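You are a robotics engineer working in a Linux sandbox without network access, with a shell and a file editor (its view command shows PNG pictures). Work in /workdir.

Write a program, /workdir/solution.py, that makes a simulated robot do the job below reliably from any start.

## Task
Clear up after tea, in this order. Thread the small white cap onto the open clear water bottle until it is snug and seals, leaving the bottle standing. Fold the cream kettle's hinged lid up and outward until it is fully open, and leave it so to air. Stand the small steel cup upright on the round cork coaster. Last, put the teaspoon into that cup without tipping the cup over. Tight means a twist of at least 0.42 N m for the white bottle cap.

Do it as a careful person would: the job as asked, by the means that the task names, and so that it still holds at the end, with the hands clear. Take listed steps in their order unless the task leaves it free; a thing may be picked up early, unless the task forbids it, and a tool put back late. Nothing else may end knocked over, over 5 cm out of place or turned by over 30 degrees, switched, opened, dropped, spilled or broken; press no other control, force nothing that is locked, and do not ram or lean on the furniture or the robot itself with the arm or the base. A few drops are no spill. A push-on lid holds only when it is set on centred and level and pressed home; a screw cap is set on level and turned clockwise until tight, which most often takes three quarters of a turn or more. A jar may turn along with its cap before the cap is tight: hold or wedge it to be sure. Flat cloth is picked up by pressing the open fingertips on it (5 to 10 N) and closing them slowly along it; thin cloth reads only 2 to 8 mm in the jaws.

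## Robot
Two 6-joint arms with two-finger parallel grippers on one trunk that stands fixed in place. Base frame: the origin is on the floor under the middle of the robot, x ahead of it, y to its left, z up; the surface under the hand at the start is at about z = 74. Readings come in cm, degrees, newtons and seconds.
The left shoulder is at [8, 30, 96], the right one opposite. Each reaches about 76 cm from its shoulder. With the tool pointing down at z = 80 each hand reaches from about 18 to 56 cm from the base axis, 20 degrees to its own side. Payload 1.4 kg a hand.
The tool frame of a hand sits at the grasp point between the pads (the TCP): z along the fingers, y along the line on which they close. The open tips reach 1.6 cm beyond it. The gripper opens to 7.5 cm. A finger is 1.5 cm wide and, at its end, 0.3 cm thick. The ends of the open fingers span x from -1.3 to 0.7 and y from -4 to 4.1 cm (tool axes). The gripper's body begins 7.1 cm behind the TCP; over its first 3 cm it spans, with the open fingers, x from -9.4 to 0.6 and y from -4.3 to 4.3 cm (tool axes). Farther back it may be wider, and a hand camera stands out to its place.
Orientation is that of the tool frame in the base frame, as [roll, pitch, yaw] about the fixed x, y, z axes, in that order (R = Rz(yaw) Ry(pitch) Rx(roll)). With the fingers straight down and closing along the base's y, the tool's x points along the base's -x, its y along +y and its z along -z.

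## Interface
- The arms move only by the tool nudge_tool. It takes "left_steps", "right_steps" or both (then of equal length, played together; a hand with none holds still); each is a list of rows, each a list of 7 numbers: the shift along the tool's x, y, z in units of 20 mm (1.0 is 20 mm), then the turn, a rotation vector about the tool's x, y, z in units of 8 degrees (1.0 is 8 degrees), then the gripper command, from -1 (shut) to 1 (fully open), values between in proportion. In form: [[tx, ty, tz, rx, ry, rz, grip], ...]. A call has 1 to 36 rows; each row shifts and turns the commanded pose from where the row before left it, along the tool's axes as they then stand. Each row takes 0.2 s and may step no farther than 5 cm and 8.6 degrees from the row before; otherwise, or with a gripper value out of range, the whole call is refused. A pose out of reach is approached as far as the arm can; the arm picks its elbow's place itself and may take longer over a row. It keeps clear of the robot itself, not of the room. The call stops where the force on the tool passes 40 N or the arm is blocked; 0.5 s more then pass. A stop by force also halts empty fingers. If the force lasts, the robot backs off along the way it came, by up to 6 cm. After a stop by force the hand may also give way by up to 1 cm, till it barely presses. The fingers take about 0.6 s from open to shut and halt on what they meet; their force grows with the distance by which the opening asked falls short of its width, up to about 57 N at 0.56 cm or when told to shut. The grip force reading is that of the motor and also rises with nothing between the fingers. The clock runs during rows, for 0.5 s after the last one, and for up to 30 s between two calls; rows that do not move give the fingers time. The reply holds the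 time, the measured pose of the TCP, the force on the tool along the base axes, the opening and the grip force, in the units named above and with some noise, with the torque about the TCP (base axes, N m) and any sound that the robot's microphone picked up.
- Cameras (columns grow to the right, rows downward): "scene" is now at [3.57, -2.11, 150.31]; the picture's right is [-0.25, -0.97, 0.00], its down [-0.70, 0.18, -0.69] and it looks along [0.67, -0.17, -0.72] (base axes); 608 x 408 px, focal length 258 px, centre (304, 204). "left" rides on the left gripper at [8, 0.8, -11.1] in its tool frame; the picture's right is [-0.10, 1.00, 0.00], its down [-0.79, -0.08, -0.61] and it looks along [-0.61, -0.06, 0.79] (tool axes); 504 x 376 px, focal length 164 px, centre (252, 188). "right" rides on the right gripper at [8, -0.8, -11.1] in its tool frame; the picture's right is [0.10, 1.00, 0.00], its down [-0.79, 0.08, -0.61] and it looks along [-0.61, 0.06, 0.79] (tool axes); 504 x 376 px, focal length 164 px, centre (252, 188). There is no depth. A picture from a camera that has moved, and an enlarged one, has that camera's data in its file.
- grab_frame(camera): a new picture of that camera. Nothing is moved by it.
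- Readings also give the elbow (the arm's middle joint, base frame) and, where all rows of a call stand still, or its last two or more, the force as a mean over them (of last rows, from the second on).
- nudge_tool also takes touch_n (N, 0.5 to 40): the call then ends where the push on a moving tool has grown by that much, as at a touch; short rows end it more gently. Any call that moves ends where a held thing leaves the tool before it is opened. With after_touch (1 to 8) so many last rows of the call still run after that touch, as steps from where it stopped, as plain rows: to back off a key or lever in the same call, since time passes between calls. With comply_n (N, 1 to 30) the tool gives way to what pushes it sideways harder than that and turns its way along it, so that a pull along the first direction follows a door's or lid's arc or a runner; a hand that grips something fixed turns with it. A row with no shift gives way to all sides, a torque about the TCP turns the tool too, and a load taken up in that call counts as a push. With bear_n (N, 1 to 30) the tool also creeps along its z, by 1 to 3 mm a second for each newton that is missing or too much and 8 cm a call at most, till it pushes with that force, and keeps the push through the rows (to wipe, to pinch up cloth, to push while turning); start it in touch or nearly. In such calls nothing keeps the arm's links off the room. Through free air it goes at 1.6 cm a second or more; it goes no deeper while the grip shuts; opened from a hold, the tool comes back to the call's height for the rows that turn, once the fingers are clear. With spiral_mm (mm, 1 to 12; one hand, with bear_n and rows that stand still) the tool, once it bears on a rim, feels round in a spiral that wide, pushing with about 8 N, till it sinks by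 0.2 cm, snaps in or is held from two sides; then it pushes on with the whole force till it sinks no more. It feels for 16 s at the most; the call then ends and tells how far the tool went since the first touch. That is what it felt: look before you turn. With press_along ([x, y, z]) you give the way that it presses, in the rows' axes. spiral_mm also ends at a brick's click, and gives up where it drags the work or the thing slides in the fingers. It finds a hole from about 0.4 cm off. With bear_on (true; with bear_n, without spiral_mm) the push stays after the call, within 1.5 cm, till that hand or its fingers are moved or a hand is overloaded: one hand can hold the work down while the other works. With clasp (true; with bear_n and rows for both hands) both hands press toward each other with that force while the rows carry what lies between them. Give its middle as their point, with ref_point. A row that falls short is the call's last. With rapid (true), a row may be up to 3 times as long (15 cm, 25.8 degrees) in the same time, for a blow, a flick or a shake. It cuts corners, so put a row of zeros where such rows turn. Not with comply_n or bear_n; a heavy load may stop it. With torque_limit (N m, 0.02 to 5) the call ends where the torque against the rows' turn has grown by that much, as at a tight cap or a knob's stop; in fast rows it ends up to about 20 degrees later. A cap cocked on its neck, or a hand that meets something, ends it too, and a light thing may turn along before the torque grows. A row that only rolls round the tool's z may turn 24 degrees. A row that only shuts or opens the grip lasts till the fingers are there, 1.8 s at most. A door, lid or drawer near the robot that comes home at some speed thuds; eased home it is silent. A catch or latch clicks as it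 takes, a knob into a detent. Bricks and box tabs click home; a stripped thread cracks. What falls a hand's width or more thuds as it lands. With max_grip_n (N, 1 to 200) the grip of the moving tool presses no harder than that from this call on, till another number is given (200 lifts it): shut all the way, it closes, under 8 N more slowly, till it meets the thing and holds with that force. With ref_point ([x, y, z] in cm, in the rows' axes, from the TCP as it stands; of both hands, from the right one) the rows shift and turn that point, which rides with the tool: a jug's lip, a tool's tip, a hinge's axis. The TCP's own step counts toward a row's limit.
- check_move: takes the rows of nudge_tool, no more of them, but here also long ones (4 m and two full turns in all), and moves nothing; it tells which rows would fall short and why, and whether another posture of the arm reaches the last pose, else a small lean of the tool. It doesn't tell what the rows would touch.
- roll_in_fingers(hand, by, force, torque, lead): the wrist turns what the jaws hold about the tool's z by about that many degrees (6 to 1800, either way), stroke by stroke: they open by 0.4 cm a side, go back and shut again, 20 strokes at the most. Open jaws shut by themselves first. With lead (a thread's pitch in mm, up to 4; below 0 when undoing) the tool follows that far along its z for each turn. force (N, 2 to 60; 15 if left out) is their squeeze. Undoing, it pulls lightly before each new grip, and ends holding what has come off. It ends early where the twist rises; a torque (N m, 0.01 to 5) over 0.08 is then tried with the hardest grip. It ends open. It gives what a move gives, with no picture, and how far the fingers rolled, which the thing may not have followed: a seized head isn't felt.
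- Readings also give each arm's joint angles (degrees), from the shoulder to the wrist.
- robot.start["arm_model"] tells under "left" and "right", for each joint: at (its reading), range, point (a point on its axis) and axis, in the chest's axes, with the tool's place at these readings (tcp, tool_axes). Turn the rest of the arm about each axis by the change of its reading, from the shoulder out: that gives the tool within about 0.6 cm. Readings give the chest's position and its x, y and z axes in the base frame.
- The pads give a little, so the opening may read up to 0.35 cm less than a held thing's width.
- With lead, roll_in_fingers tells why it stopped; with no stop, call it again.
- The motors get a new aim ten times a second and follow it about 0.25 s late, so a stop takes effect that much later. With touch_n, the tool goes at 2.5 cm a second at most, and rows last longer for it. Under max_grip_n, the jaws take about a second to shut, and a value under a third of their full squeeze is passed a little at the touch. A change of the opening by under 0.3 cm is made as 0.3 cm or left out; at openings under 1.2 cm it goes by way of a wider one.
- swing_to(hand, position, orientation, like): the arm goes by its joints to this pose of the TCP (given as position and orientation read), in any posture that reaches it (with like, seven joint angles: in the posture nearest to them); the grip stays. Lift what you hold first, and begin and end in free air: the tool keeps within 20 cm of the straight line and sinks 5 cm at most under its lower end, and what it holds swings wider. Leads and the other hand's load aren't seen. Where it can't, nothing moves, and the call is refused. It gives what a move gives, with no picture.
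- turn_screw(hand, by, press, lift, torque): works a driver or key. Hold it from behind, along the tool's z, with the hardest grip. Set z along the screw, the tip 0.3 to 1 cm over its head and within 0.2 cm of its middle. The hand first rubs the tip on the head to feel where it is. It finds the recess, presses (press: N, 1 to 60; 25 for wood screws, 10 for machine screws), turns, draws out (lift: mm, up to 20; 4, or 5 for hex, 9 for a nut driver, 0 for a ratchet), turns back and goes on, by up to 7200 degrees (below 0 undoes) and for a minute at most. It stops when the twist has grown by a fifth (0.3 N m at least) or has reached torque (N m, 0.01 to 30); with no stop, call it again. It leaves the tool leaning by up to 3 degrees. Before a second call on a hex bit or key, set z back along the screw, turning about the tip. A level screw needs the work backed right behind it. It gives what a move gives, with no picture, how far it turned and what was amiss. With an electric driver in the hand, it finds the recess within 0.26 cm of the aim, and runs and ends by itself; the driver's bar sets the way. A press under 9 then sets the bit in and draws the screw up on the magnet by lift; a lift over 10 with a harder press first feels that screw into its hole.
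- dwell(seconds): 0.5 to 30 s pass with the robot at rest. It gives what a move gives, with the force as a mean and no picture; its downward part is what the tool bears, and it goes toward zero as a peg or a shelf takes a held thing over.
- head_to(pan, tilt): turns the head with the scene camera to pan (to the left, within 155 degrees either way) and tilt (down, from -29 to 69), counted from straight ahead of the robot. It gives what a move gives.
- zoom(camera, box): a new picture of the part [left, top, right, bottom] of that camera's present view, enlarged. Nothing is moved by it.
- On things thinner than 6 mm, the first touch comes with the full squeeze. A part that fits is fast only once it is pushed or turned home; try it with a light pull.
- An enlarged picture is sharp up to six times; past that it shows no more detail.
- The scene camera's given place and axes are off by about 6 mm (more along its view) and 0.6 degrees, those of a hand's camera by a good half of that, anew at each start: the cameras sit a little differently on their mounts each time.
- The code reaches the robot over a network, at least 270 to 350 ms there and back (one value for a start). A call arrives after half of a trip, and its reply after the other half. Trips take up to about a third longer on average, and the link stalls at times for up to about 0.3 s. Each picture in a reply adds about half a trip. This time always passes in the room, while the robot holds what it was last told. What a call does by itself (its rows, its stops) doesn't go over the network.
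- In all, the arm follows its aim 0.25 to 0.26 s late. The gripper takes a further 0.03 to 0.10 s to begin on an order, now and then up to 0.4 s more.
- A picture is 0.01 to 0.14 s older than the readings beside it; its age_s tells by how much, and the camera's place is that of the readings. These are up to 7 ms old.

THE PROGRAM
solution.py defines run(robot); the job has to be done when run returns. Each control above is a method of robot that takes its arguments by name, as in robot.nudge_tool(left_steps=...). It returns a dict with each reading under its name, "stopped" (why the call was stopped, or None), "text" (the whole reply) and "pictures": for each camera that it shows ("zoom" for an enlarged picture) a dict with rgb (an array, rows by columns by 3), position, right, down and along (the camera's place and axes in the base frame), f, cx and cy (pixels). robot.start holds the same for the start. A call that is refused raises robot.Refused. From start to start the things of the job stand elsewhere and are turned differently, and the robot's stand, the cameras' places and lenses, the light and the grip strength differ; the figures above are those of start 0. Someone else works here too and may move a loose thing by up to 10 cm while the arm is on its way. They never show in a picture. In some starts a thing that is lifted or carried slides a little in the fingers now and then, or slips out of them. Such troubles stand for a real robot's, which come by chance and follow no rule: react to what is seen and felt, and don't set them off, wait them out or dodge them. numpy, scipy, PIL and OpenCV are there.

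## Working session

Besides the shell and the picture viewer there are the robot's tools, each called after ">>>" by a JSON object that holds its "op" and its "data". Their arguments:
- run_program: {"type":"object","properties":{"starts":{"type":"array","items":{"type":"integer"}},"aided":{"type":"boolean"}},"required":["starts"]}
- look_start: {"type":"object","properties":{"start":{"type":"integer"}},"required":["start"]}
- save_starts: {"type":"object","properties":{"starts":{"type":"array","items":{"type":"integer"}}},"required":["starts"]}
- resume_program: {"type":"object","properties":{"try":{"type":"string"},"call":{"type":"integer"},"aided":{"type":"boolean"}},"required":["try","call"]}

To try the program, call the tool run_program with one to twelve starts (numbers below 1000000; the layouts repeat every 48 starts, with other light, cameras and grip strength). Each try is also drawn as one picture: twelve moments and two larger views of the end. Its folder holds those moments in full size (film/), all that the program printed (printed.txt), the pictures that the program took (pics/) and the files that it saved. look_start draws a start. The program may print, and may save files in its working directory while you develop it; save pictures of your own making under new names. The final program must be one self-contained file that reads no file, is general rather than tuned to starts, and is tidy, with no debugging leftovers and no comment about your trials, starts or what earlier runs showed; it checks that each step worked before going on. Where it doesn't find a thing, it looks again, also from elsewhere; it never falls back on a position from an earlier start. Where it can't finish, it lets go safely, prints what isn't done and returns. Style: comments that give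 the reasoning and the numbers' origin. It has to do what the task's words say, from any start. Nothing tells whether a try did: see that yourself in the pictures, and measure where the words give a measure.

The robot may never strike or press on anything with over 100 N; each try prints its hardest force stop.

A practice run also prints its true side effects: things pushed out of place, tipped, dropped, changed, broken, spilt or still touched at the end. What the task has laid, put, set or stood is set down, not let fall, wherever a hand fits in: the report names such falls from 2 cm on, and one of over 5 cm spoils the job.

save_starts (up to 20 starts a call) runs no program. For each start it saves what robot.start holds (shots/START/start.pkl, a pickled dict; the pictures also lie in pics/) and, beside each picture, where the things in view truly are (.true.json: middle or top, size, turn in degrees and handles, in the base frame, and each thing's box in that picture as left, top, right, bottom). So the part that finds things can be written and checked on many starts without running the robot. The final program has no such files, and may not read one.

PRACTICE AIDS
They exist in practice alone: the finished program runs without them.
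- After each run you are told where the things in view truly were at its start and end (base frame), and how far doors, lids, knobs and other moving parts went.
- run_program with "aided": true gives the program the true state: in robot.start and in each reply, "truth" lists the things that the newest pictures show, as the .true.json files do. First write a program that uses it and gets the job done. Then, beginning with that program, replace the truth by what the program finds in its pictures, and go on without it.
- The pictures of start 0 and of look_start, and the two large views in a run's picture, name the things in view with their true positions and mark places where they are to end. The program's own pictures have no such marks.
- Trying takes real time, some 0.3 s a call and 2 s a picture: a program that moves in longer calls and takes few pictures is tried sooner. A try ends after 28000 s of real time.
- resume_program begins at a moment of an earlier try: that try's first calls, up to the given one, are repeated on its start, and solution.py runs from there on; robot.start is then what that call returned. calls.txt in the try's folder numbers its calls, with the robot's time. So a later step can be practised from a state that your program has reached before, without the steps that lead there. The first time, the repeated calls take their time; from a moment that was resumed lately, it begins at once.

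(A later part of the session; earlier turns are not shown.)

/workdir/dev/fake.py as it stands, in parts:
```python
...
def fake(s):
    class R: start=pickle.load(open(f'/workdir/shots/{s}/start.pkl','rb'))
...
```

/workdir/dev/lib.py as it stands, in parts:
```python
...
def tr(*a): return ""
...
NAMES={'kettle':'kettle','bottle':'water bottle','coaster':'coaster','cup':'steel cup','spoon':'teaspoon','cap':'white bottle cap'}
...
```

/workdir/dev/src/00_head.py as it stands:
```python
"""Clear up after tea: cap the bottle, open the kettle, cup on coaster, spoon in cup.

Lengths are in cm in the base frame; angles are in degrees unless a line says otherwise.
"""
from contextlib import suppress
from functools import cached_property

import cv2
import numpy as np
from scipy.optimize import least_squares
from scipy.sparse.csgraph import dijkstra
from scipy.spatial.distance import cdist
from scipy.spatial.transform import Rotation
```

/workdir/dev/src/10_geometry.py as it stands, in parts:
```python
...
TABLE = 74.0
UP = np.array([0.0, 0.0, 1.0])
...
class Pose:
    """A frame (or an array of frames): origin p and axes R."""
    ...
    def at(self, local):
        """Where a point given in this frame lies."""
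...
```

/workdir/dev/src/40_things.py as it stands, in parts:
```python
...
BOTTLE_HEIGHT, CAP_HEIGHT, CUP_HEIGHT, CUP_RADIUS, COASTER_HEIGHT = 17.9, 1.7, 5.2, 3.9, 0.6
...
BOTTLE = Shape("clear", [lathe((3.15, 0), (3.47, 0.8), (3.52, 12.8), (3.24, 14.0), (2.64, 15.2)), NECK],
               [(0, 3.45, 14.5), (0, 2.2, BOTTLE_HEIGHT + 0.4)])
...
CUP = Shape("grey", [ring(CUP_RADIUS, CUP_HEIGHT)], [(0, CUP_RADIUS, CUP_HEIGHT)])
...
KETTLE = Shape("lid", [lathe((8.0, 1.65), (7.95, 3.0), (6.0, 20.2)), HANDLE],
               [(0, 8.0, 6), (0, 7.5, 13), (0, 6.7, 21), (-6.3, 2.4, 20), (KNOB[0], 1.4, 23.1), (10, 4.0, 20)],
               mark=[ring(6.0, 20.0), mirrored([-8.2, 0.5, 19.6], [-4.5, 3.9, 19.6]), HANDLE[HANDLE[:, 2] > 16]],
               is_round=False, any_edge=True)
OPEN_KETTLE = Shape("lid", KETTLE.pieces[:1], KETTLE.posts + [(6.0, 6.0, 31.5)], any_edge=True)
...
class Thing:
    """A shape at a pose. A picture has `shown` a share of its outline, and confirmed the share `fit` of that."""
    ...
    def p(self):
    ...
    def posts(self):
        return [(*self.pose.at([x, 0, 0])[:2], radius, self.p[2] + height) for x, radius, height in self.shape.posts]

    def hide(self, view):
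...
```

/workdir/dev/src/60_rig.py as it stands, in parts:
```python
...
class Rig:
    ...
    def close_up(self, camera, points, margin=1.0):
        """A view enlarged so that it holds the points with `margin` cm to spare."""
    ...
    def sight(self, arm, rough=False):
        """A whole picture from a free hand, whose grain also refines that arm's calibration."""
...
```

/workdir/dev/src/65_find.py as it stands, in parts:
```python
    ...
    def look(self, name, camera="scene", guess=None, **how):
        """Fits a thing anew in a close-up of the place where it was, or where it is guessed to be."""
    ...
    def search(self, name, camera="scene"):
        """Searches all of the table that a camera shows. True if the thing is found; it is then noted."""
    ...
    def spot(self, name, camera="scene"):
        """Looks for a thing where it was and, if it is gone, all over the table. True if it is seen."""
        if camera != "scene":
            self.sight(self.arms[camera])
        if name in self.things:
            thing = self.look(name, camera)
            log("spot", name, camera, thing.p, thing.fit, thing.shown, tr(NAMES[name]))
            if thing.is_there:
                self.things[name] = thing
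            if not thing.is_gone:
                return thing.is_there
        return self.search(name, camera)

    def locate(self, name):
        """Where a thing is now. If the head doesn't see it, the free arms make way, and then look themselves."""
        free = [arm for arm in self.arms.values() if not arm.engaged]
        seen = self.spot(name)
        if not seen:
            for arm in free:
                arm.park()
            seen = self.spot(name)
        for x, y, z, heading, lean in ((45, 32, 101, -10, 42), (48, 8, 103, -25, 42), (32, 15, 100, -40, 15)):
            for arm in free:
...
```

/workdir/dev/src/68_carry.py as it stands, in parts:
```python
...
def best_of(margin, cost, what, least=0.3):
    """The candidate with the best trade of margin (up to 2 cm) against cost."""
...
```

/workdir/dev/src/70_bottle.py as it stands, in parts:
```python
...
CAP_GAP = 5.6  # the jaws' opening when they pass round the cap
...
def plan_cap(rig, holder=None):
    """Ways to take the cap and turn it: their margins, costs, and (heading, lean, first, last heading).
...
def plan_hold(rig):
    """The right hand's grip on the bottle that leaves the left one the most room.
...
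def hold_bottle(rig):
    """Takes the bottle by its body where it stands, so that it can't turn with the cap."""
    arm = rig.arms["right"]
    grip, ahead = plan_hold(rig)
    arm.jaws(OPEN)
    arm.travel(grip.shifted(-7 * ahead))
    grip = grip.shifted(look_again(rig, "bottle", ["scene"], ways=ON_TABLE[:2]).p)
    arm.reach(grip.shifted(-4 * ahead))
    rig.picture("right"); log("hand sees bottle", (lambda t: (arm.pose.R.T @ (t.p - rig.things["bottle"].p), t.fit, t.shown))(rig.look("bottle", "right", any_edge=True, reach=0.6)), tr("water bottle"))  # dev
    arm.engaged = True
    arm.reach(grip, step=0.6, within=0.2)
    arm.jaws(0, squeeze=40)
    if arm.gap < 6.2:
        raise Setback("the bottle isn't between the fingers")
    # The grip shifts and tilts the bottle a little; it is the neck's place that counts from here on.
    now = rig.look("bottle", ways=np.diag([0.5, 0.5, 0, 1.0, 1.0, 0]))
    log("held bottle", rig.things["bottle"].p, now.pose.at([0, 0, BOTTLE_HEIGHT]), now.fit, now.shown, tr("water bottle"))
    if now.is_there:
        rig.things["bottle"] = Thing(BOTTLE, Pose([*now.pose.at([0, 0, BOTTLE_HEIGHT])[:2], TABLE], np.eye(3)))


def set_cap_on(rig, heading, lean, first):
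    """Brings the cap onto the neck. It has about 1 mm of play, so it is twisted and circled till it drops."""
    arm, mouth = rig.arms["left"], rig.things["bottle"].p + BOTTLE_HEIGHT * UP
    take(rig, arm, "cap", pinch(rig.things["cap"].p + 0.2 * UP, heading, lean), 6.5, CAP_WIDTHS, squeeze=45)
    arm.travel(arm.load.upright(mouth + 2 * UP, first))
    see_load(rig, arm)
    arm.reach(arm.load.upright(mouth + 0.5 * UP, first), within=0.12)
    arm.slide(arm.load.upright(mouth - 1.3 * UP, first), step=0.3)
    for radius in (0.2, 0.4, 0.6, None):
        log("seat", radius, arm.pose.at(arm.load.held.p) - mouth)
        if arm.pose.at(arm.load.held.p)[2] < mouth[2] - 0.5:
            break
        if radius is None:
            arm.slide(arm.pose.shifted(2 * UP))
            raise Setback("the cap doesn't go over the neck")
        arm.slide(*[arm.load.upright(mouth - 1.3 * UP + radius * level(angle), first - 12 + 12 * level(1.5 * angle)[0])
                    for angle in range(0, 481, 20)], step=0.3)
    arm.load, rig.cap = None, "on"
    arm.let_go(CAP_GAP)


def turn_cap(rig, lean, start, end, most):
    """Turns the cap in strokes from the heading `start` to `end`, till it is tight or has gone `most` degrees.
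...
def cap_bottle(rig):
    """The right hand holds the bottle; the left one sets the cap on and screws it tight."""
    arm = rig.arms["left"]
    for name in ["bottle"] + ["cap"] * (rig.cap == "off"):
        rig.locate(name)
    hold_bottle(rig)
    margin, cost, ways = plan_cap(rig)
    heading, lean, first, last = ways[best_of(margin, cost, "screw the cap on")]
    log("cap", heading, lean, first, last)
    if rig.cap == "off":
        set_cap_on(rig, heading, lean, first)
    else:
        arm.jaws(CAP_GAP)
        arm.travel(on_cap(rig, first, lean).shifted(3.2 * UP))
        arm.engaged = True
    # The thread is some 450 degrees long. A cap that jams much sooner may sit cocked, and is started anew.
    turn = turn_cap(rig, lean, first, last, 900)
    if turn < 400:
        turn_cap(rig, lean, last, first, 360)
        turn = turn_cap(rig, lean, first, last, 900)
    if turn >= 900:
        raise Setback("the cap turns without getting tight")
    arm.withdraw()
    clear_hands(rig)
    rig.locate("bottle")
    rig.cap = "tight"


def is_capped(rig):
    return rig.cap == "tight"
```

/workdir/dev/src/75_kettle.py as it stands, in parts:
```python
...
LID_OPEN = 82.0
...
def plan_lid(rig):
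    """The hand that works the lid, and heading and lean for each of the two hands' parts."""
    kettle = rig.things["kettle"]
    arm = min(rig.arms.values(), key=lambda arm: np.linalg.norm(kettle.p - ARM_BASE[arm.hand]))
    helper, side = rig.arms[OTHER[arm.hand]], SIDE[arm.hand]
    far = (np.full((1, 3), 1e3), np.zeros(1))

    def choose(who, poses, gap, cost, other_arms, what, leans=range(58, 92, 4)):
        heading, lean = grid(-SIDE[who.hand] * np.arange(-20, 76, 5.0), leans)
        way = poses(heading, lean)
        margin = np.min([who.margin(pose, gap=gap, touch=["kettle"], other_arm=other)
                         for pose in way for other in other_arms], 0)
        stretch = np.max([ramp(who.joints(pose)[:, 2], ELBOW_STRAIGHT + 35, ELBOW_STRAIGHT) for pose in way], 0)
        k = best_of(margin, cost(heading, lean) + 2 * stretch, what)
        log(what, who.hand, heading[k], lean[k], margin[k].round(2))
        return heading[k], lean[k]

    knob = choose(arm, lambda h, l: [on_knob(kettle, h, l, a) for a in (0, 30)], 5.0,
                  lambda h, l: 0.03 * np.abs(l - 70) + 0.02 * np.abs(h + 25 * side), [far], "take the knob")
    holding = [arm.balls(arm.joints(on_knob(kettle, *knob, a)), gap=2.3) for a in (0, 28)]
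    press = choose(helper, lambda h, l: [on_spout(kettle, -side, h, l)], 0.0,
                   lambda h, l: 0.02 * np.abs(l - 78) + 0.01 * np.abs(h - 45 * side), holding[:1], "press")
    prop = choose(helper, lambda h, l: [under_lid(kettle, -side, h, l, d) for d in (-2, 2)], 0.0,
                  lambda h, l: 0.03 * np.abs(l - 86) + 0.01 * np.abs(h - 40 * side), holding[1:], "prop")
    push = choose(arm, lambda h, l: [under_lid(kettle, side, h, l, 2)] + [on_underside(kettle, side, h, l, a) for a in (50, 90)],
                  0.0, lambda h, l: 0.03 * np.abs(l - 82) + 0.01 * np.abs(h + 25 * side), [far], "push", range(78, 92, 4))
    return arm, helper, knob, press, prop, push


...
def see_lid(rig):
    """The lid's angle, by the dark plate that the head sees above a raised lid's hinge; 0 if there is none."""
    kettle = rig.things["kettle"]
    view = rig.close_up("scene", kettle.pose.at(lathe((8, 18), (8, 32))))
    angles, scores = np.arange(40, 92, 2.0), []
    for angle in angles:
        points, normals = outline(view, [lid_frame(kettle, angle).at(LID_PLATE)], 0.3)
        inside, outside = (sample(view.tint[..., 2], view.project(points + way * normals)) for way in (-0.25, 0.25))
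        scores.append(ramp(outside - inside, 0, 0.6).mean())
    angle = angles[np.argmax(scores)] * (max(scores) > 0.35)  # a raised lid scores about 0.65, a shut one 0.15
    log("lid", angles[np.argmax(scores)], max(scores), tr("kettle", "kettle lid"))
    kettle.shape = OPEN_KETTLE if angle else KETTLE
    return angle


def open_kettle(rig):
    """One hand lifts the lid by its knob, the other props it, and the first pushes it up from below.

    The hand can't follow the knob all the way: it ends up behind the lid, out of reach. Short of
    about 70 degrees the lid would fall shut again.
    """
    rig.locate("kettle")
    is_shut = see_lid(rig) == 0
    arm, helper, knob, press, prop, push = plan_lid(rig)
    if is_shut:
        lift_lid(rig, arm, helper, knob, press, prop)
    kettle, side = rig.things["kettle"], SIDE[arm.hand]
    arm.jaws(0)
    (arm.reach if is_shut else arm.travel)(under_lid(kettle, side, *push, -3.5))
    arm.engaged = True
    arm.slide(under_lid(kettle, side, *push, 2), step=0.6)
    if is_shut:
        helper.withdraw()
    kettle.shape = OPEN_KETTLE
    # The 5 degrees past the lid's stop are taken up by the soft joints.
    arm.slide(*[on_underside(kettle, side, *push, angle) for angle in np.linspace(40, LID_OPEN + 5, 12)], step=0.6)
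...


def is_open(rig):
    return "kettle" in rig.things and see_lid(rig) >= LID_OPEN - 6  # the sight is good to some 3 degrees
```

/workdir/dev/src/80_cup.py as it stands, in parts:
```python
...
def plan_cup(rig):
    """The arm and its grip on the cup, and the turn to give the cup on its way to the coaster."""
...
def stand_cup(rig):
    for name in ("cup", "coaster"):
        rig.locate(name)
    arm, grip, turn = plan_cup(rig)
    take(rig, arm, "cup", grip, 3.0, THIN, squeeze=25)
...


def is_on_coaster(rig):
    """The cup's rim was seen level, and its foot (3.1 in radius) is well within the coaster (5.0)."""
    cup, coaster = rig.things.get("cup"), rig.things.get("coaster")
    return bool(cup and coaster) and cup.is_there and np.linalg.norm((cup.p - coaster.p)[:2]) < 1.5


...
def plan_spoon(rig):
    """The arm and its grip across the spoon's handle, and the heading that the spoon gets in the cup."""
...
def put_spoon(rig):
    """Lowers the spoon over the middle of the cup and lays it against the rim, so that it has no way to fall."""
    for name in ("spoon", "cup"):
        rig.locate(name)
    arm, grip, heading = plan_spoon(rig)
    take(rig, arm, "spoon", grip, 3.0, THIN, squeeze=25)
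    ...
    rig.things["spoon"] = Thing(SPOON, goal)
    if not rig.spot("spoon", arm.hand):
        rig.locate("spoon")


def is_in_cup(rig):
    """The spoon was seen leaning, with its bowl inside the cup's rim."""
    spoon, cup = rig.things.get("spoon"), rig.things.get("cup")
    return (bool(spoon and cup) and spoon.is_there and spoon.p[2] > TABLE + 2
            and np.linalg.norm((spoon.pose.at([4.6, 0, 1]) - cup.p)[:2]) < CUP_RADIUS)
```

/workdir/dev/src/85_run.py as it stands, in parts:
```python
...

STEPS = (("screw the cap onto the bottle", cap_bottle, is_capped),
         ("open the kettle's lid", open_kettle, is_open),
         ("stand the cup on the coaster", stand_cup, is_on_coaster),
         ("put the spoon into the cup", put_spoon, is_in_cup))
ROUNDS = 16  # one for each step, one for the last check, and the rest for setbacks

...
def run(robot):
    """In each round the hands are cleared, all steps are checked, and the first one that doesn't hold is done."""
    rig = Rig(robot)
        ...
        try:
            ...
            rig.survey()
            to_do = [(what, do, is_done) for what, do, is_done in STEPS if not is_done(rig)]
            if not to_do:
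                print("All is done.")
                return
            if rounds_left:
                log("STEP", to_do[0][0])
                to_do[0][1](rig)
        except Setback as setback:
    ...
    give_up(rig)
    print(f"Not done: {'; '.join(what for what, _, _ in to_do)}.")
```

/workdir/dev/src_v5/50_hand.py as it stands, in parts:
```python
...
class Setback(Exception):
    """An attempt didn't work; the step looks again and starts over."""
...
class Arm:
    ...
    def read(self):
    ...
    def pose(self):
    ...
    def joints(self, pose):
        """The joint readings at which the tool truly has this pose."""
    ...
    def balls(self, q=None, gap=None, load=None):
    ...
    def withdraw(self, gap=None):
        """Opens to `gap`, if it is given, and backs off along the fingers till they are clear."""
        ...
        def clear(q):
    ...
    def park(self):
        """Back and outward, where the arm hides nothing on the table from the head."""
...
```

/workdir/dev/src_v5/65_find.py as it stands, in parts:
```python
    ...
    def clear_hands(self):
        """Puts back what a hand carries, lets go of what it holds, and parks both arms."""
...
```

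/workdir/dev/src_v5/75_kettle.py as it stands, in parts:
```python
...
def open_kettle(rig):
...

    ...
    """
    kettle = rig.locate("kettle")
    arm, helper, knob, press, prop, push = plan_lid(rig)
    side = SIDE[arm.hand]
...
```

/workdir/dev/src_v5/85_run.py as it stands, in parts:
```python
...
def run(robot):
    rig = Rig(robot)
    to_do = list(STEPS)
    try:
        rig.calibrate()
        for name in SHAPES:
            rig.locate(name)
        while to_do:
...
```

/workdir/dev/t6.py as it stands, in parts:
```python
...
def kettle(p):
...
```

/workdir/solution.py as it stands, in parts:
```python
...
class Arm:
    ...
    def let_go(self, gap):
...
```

```bash
cd /workdir; grep -h "^stroke" runs/024_start7/log.txt | tail -1 | cut -c1-250; grep -h "left the tool" runs/024_start2/log.txt | cut -c1-400; python3 - <<'E'
def sub(p,*pairs):
    s=open(p).read()
    for a,b in zip(pairs[::2],pairs[1::2]):
        assert s.count(a)==1,(p,a,s.count(a)); s=s.replace(a,b)
    open(p,'w').write(s)
sub('dev/src/40_things.py','''        return [(*self.pose.at([x, 0, 0])[:2], radius, self.p[2] + height) for x, radius, height in self.shape.posts]
''','''        tops = [(self.pose.at([x, 0, height]), radius) for x, radius, height in self.shape.posts]
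        return [(x, y, radius, top) for (x, y, top), radius in tops]
''')
sub('dev/src/65_find.py','''        """Looks for a thing where it was and, if it is gone, all over the table. True if it is seen."""
        if camera != "scene":
            self.sight(self.arms[camera])
        if name in self.things:
            thing = self.look(name, camera)
            log("spot", name, camera, thing.p, thing.fit, thing.shown, tr(NAMES[name]))
            if thing.is_there:
                self.things[name] = thing
            if not thing.is_gone:
                return thing.is_there
        return self.search(name, camera)

    def locate(self, name):
        """Where a thing is now. If the head doesn't see it, the free arms make way, and then look themselves."""
        free = [arm for arm in self.arms.values() if not arm.engaged]
        seen = self.spot(name)
        if not seen:
            for arm in free:
                arm.park()
            seen = self.spot(name)
''','''        """Looks for a thing where it was and, if it is gone, all over the table. True if its place is known.

        A thing that is merely hidden counts as still there. One that is gone stays noted as an
        obstacle, but unconfirmed.
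        """
        if camera != "scene":
            self.sight(self.arms[camera])
        if name in self.things:
            before, now = self.things[name], self.look(name, camera)
            log("spot", name, camera, now.p, now.fit, now.shown, tr(NAMES[name]))
            if now.is_there:
                self.things[name] = now
            elif now.is_gone:
                self.things[name] = Thing(before.shape, before.pose)
        return self.is_known(name) or self.search(name, camera)

    def is_known(self, name):
        return name in self.things and self.things[name].is_there

    def locate(self, name):
        """Where a thing is. If the head doesn't find it, the arms make way, and then look themselves."""
        free = [arm for arm in self.arms.values() if not arm.engaged]
        seen = self.is_known(name)
        if not seen:
            for arm in free:
                arm.park()
            seen = self.spot(name)
''')
sub('dev/src/70_bottle.py',
'''    if now.is_there:
        rig.things["bottle"] = Thing(BOTTLE, Pose([*now.pose.at([0, 0, BOTTLE_HEIGHT])[:2], TABLE], np.eye(3)))
''','''    if now.is_there:
        rig.things["bottle"].pose = Pose([*now.pose.at([0, 0, BOTTLE_HEIGHT])[:2], TABLE], np.eye(3))
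''',
'''        arm.let_go(CAP_GAP)
        if stopped and was_stopped''','''        arm.let_go(CAP_GAP)
        if stopped and "torque" not in stopped:
            raise Setback("the left hand met something")
        if stopped and was_stopped''',
'''    for name in ["bottle"] + ["cap"] * (rig.cap == "off"):
        rig.locate(name)
    hold_bottle(rig)
''','''    rig.locate("bottle")
    if rig.cap == "off":
        try:
            rig.locate("cap")
        except Setback:
            rig.cap = "on"  # having slipped, it may lie on the neck; the fingers will tell
            raise
    hold_bottle(rig)
''',
'''    arm.withdraw()
    clear_hands(rig)
    rig.locate("bottle")
    rig.cap = "tight"


def is_capped(rig):
    return rig.cap == "tight"
''','''    rig.cap = "tight"
    arm.withdraw()


def is_capped(rig):
    """The cap was felt to be tight, and the bottle is seen standing."""
    return rig.cap == "tight" and rig.locate("bottle").is_there
''')
sub('dev/src/75_kettle.py',
'''    kettle = rig.things["kettle"]
    view = rig.close_up("scene"''','''    kettle = rig.locate("kettle")
    view = rig.close_up("scene"''',
'''    angle = angles[np.argmax(scores)] * (max(scores) > 0.35)  # a raised lid scores about 0.65, a shut one 0.15
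''','',
'''    kettle.shape = OPEN_KETTLE if angle else KETTLE
    return angle
''','''    return angles[np.argmax(scores)] * (max(scores) > 0.35)  # a raised lid scores about 0.65, a shut one 0.15
''',
'''    rig.locate("kettle")
    is_shut = see_lid(rig) == 0
''','''    rig.spot("kettle")
    is_shut = see_lid(rig) == 0
''',
'''    return "kettle" in rig.things and see_lid(rig) >= LID_OPEN - 6  # the sight is good to some 3 degrees
''','''    seen_open = see_lid(rig) >= LID_OPEN - 6  # the sight is good to some 3 degrees
    rig.things["kettle"].shape = OPEN_KETTLE if seen_open else KETTLE
    return seen_open
''')
sub('dev/src/80_cup.py','''    for name in ("cup", "coaster"):
        rig.locate(name)
    arm, grip, turn''','''    """Carries the cup by its wall, a few centimetres over the table, and sets it on the coaster's middle."""
    arm, grip, turn''',
'''    """The cup's rim was seen level, and its foot (3.1 in radius) is well within the coaster (5.0)."""
    cup, coaster = rig.things.get("cup"), rig.things.get("coaster")
    return bool(cup and coaster) and cup.is_there and np.linalg.norm((cup.p - coaster.p)[:2]) < 1.5
''','''    """The cup's rim is seen level, and its foot (3.1 in radius) lies well within the coaster (5.0)."""
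    return np.linalg.norm((rig.locate("cup").p - rig.locate("coaster").p)[:2]) < 1.5
''',
'''    for name in ("spoon", "cup"):
        rig.locate(name)
''','',
'''    if not rig.spot("spoon", arm.hand):
        rig.locate("spoon")
''','''    rig.spot("spoon", arm.hand)
''',
'''    """The spoon was seen leaning, with its bowl inside the cup's rim."""
    spoon, cup = rig.things.get("spoon"), rig.things.get("cup")
    return (bool(spoon and cup) and spoon.is_there and spoon.p[2] > TABLE + 2
            and np.linalg.norm((spoon.pose.at([4.6, 0, 1]) - cup.p)[:2]) < CUP_RADIUS)
''','''    """The spoon is seen leaning, with its bowl inside the cup's rim."""
    spoon, cup = rig.locate("spoon"), rig.locate("cup")
    return spoon.p[2] > TABLE + 2 and np.linalg.norm((spoon.pose.at([4.6, 0, 1]) - cup.p)[:2]) < CUP_RADIUS
''')
sub('dev/src/85_run.py','''    """In each round the hands are cleared, all steps are checked, and the first one that doesn't hold is done."""''',
'''    """In each round the hands are cleared, the steps are checked in order, and the first that doesn't hold is done."""''',
'''            to_do = [(what, do, is_done) for what, do, is_done in STEPS if not is_done(rig)]
            if not to_do:
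''','''            to_do = list(STEPS)
            while to_do and to_do[0].holds(rig):
                to_do.pop(0)
            if not to_do:
''',
'log("STEP", to_do[0][0])\n                to_do[0][1](rig)','log("STEP", to_do[0].name)\n                to_do[0].do(rig)',
"join(what for what, _, _ in to_do)","join(step.name for step in to_do)",
'''STEPS = (("screw the cap onto the bottle", cap_bottle, is_capped),
         ("open the kettle's lid", open_kettle, is_open),
         ("stand the cup on the coaster", stand_cup, is_on_coaster),
         ("put the spoon into the cup", put_spoon, is_in_cup))
''','''Step = namedtuple("Step", "name do holds")
STEPS = (Step("screw the cap onto the bottle", cap_bottle, is_capped),
         Step("open the kettle's lid", open_kettle, is_open),
         Step("stand the cup on the coaster", stand_cup, is_on_coaster),
         Step("put the spoon into the cup", put_spoon, is_in_cup))
''')
sub('dev/src/00_head.py','from contextlib','from collections import namedtuple\nfrom contextlib')
E
cat > dev/t18.py <<'E'
"""all plans offline; argv[1] = number of random moves (0: layouts as they are)"""
exec(open('/workdir/dev/fake.py').read())
OUT=[]
def log(*a): OUT.append(' '.join(str(round(float(x),1)) if isinstance(x,(float,np.floating)) else str(x) for x in a))
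def plans(rig):
    grip,ahead=plan_hold(rig); R=rig.arms['right']
    m,c,w=plan_cap(rig,R.balls(R.joints(grip),gap=6.7)); k=best_of(m,c,'cap'); log('cap',w[k],m[k])
    rig.things.pop('cap'); plan_lid(rig); rig.things['kettle'].shape=OPEN_KETTLE
    plan_cup(rig); rig.things['cup']=Thing(CUP,Pose(rig.things['coaster'].p+0.6*UP,np.eye(3))); plan_spoon(rig)
if __name__=='__main__':
  for s in range(36):
    rig=fake(s); OUT.clear(); t=time.time()
    try: plans(rig); print(s,OUT[0],OUT[1],'| lid',[o.split()[-1] for o in OUT[2:6]],'|',OUT[6][9:],'|',OUT[7][11:],round(time.time()-t,1))
    except Setback as e: print(s,e,OUT)
E
python3 dev/t18.py
```

```text
stroke 564.5559900682142 stopped in row 24 (left hand): the torque grew by the amount asked; the commanded pose is now the measured one [ 0.1   0.03 16.09] 4.18
  #267 591.8 r n=4 [ 32.29 -16.85  78.96] F [-0.2, 0.5, -0.2] T [-0.06, 0.04, -0.05] g 0.0 38.0  stopped in row 4 (right hand): the held thing left the tool; the commanded pose is now the measured one
0 hold 94.0 85.0 11.4 0.9 -0.7 cap [   0.   20.    0. -100.] 2.0 | lid ['3.3', '0.9', '2.1', '2.4'] | right -60.0 0.0 -1.0 0.0 1.9 | left 180.0 20.0 -180.0 2.3 2.7
1 hold 22.0 79.0 10.0 1.6 -1.1 cap [ 60.   0.  85. -40.] 2.0 | lid ['3.3', '0.9', '2.5', '2.4'] | right -45.0 0.0 -1.0 0.0 2.9 | right 180.0 0.0 -90.0 3.1 4.5
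2 hold 54.0 91.0 12.7 0.9 -0.3 cap [-30.  40.  20. -75.] 2.0 | lid ['3.3', '0.9', '1.9', '2.4'] | right -15.0 0.0 -1.0 0.0 2.6 | right 0.0 0.0 120.0 2.6 3.4
3 hold 78.0 85.0 11.4 1.2 -0.8 cap [  50.    5.  -40. -145.] 1.9 | lid ['3.3', '0.8', '2.2', '2.4'] | right -30.0 0.0 -1.0 0.0 2.9 | right 180.0 0.0 150.0 2.9 3.2
4 hold 22.0 85.0 11.4 1.6 -1.1 cap [-40.   0.  85. -40.] 2.0 | lid ['3.3', '0.9', '2.5', '2.4'] | left 15.0 0.0 1.0 60.0 2.3 | left 180.0 -5.0 75.0 1.9 5.0
5 hold -2.0 79.0 10.0 1.6 -1.2 cap [  0.   0.  60. -65.] 2.0 | lid ['3.3', '0.9', '2.5', '2.4'] | right 0.0 0.0 1.0 45.0 2.2 | left 180.0 0.0 90.0 2.5 3.3
6 hold 54.0 91.0 12.7 1.5 -0.9 cap [-10.  20.  35. -90.] 2.0 | lid ['2.9', '0.7', '2.1', '2.4'] | right -45.0 0.0 -1.0 0.0 2.6 | left 180.0 5.0 90.0 3.2 4.8
7 hold 46.0 91.0 12.7 1.5 -0.9 cap [-30.  15.  30. -95.] 2.0 | lid ['3.3', '0.9', '2.5', '2.4'] | right 45.0 0.0 1.0 75.0 2.9 | right 180.0 0.0 -120.0 0.8 5.1
8 hold 14.0 91.0 12.7 1.3 0.7 cap [-70.  35. -15. -65.] 2.0 | lid ['3.3', '0.9', '2.5', '2.4'] | right -30.0 0.0 -1.0 0.0 2.4 | left 180.0 0.0 90.0 2.5 2.4
9 hold 6.0 79.0 10.0 1.6 -1.0 cap [ 60.   0.  70. -55.] 1.9 | lid ['3.3', '0.9', '2.5', '2.4'] | right 0.0 0.0 1.0 15.0 2.9 | left 180.0 0.0 90.0 3.0 3.1
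10 hold 38.0 91.0 12.7 1.2 0.2 cap [-50.  40.   5. -60.] 2.0 | lid ['3.3', '0.9', '2.5', '2.4'] | right 0.0 0.0 1.0 75.0 2.9 | left 180.0 0.0 90.0 1.7 3.2
11 hold 6.0 79.0 10.0 1.6 -1.1 cap [ 50.   0.  70. -55.] 2.0 | lid ['3.3', '0.9', '2.5', '2.4'] | right 0.0 0.0 1.0 30.0 2.9 | left 180.0 0.0 90.0 3.1 4.0
12 hold 46.0 91.0 12.7 0.9 0.3 cap [-60.  40.  10. -55.] 2.0 | lid ['3.3', '0.9', '2.5', '2.4'] | right -75.0 0.0 -1.0 0.0 2.6 | right 180.0 0.0 -105.0 2.8 2.4
13 hold 78.0 91.0 12.7 1.5 -0.9 cap [  0.  20.  35. -85.] 2.0 | lid ['2.9', '0.7', '2.1', '2.3'] | right -15.0 20.0 -1.0 0.0 2.0 | right 180.0 0.0 -120.0 1.6 4.1
14 hold 22.0 79.0 10.0 1.6 -1.1 cap [ 60.   0.  85. -40.] 2.0 | lid ['3.3', '0.9', '2.5', '2.4'] | right -30.0 0.0 -1.0 0.0 2.7 | right 0.0 5.0 150.0 2.2 4.8
15 hold 14.0 91.0 12.7 1.5 0.3 cap [-50.  20.  -5. -95.] 1.2 | lid ['3.3', '0.9', '2.5', '2.4'] | right 30.0 0.0 1.0 0.0 2.9 | right 0.0 0.0 -60.0 2.6 4.9
16 hold 22.0 79.0 10.0 1.6 -1.1 cap [ 60.   0.  85. -40.] 2.0 | lid ['3.3', '0.9', '2.5', '2.4'] | right -60.0 0.0 -1.0 0.0 2.1 | right 180.0 0.0 -105.0 3.1 4.3
17 hold -2.0 79.0 10.0 1.6 -1.2 cap [  0.   0.  60. -65.] 2.0 | lid ['3.3', '0.9', '2.5', '2.4'] | right -30.0 0.0 -1.0 0.0 2.0 | right 0.0 0.0 120.0 2.6 2.2
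18 hold 102.0 91.0 12.7 1.0 1.0 cap [-70.  50.  25. -90.] 0.7 | lid ['3.3', '0.9', '2.5', '2.4'] | right -45.0 0.0 -1.0 0.0 2.9 | right 180.0 0.0 150.0 3.1 4.3
19 hold 78.0 91.0 12.7 0.9 -0.8 cap [  0.  20.  30. -85.] 2.0 | lid ['3.3', '0.9', '2.0', '2.4'] | right 0.0 0.0 1.0 75.0 2.9 | right 180.0 0.0 -90.0 1.2 3.6
20 hold 70.0 85.0 11.4 0.9 -0.3 cap [   0.   30.  -20. -100.] 2.0 | lid ['3.3', '0.7', '2.4', '2.4'] | right -45.0 0.0 -1.0 0.0 2.9 | right 180.0 0.0 135.0 2.0 2.2
21 hold 86.0 91.0 12.7 1.1 -1.0 cap [ 10.  10.  30. -90.] 2.0 | lid ['3.2', '0.8', '2.2', '1.8'] | right -60.0 0.0 -1.0 15.0 2.9 | right 180.0 0.0 -105.0 2.2 3.2
22 hold 54.0 91.0 12.7 1.2 -0.6 cap [-10.  30.  25. -80.] 2.0 | lid ['3.3', '0.8', '1.7', '2.4'] | right -30.0 0.0 -1.0 0.0 2.9 | right 180.0 0.0 -105.0 2.7 3.1
23 hold 38.0 91.0 12.7 1.5 0.1 cap [-40.  40.   5. -65.] 2.0 | lid ['3.3', '0.9', '2.4', '2.4'] | right -45.0 0.0 -1.0 0.0 2.4 | right 0.0 0.0 135.0 2.6 3.2
24 hold 78.0 91.0 12.7 1.5 -0.9 cap [  0.  20.  35. -85.] 2.0 | lid ['3.3', '0.9', '2.2', '2.4'] | right -60.0 0.0 -1.0 0.0 2.4 | left 180.0 0.0 165.0 3.1 3.5
25 hold 14.0 91.0 12.7 1.1 0.6 cap [-60.  35. -15. -65.] 2.0 | lid ['3.3', '0.9', '2.5', '2.4'] | right -60.0 0.0 -1.0 0.0 2.4 | right 180.0 0.0 120.0 2.1 2.3
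26 hold -2.0 79.0 10.0 1.6 -1.1 cap [  0.   5.  60. -65.] 2.0 | lid ['3.3', '0.9', '2.5', '2.4'] | right 0.0 15.0 -1.0 0.0 2.4 | right 180.0 5.0 -105.0 2.9 2.7
27 hold 6.0 79.0 10.0 1.6 0.4 cap [ 50.   5.  65. -55.] 0.6 | lid ['3.3', '0.9', '2.5', '2.4'] | right -15.0 0.0 -1.0 0.0 2.4 | left 180.0 0.0 135.0 3.1 4.0
28 hold 6.0 79.0 10.0 1.6 -1.2 cap [  0.   0.  70. -55.] 2.0 | lid ['3.3', '0.9', '2.5', '2.4'] | right 0.0 0.0 1.0 45.0 2.9 | right 180.0 15.0 -105.0 2.1 2.5
29 hold 14.0 85.0 11.4 1.6 -1.2 cap [  0.   0.  75. -50.] 2.0 | lid ['3.3', '0.9', '2.5', '2.4'] | right 60.0 0.0 1.0 30.0 2.5 | right 180.0 -5.0 -75.0 2.3 3.5
30 hold 70.0 91.0 12.7 1.5 -0.4 cap [-60.  40.  35. -75.] 2.0 | lid ['3.3', '0.9', '2.0', '2.4'] | right 0.0 0.0 -1.0 0.0 2.9 | right 180.0 0.0 -105.0 2.8 3.6
31 hold 78.0 91.0 12.7 1.5 -0.9 cap [  0.  15.  35. -80.] 2.0 | lid ['3.3', '0.8', '2.5', '2.4'] | right -30.0 0.0 -1.0 0.0 2.6 | right 0.0 0.0 120.0 2.3 3.5
32 hold 54.0 91.0 12.7 0.9 0.2 cap [-50.  40.  15. -50.] 2.0 | lid ['3.3', '0.9', '2.0', '2.4'] | right -60.0 0.0 -1.0 0.0 2.9 | right 180.0 25.0 -90.0 2.0 3.2
33 hold -2.0 91.0 12.7 1.5 -1.1 cap [  0.   5.  40. -85.] 2.0 | lid ['3.3', '0.9', '2.5', '2.4'] | right -75.0 0.0 -1.0 0.0 2.0 | left 180.0 0.0 105.0 2.0 3.5
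34 hold 30.0 91.0 12.7 1.5 -0.1 cap [-50.  10.  50. -75.] 1.1 | lid ['3.3', '0.9', '2.5', '2.4'] | right -60.0 0.0 -1.0 0.0 2.3 | left 180.0 0.0 105.0 2.7 4.6
35 hold 6.0 79.0 10.0 1.6 -1.2 cap [  0.   0.  70. -55.] 2.0 | lid ['3.3', '0.9', '2.5', '2.4'] | right -15.0 0.0 -1.0 0.0 1.9 | left 180.0 0.0 90.0 3.1 2.3
```

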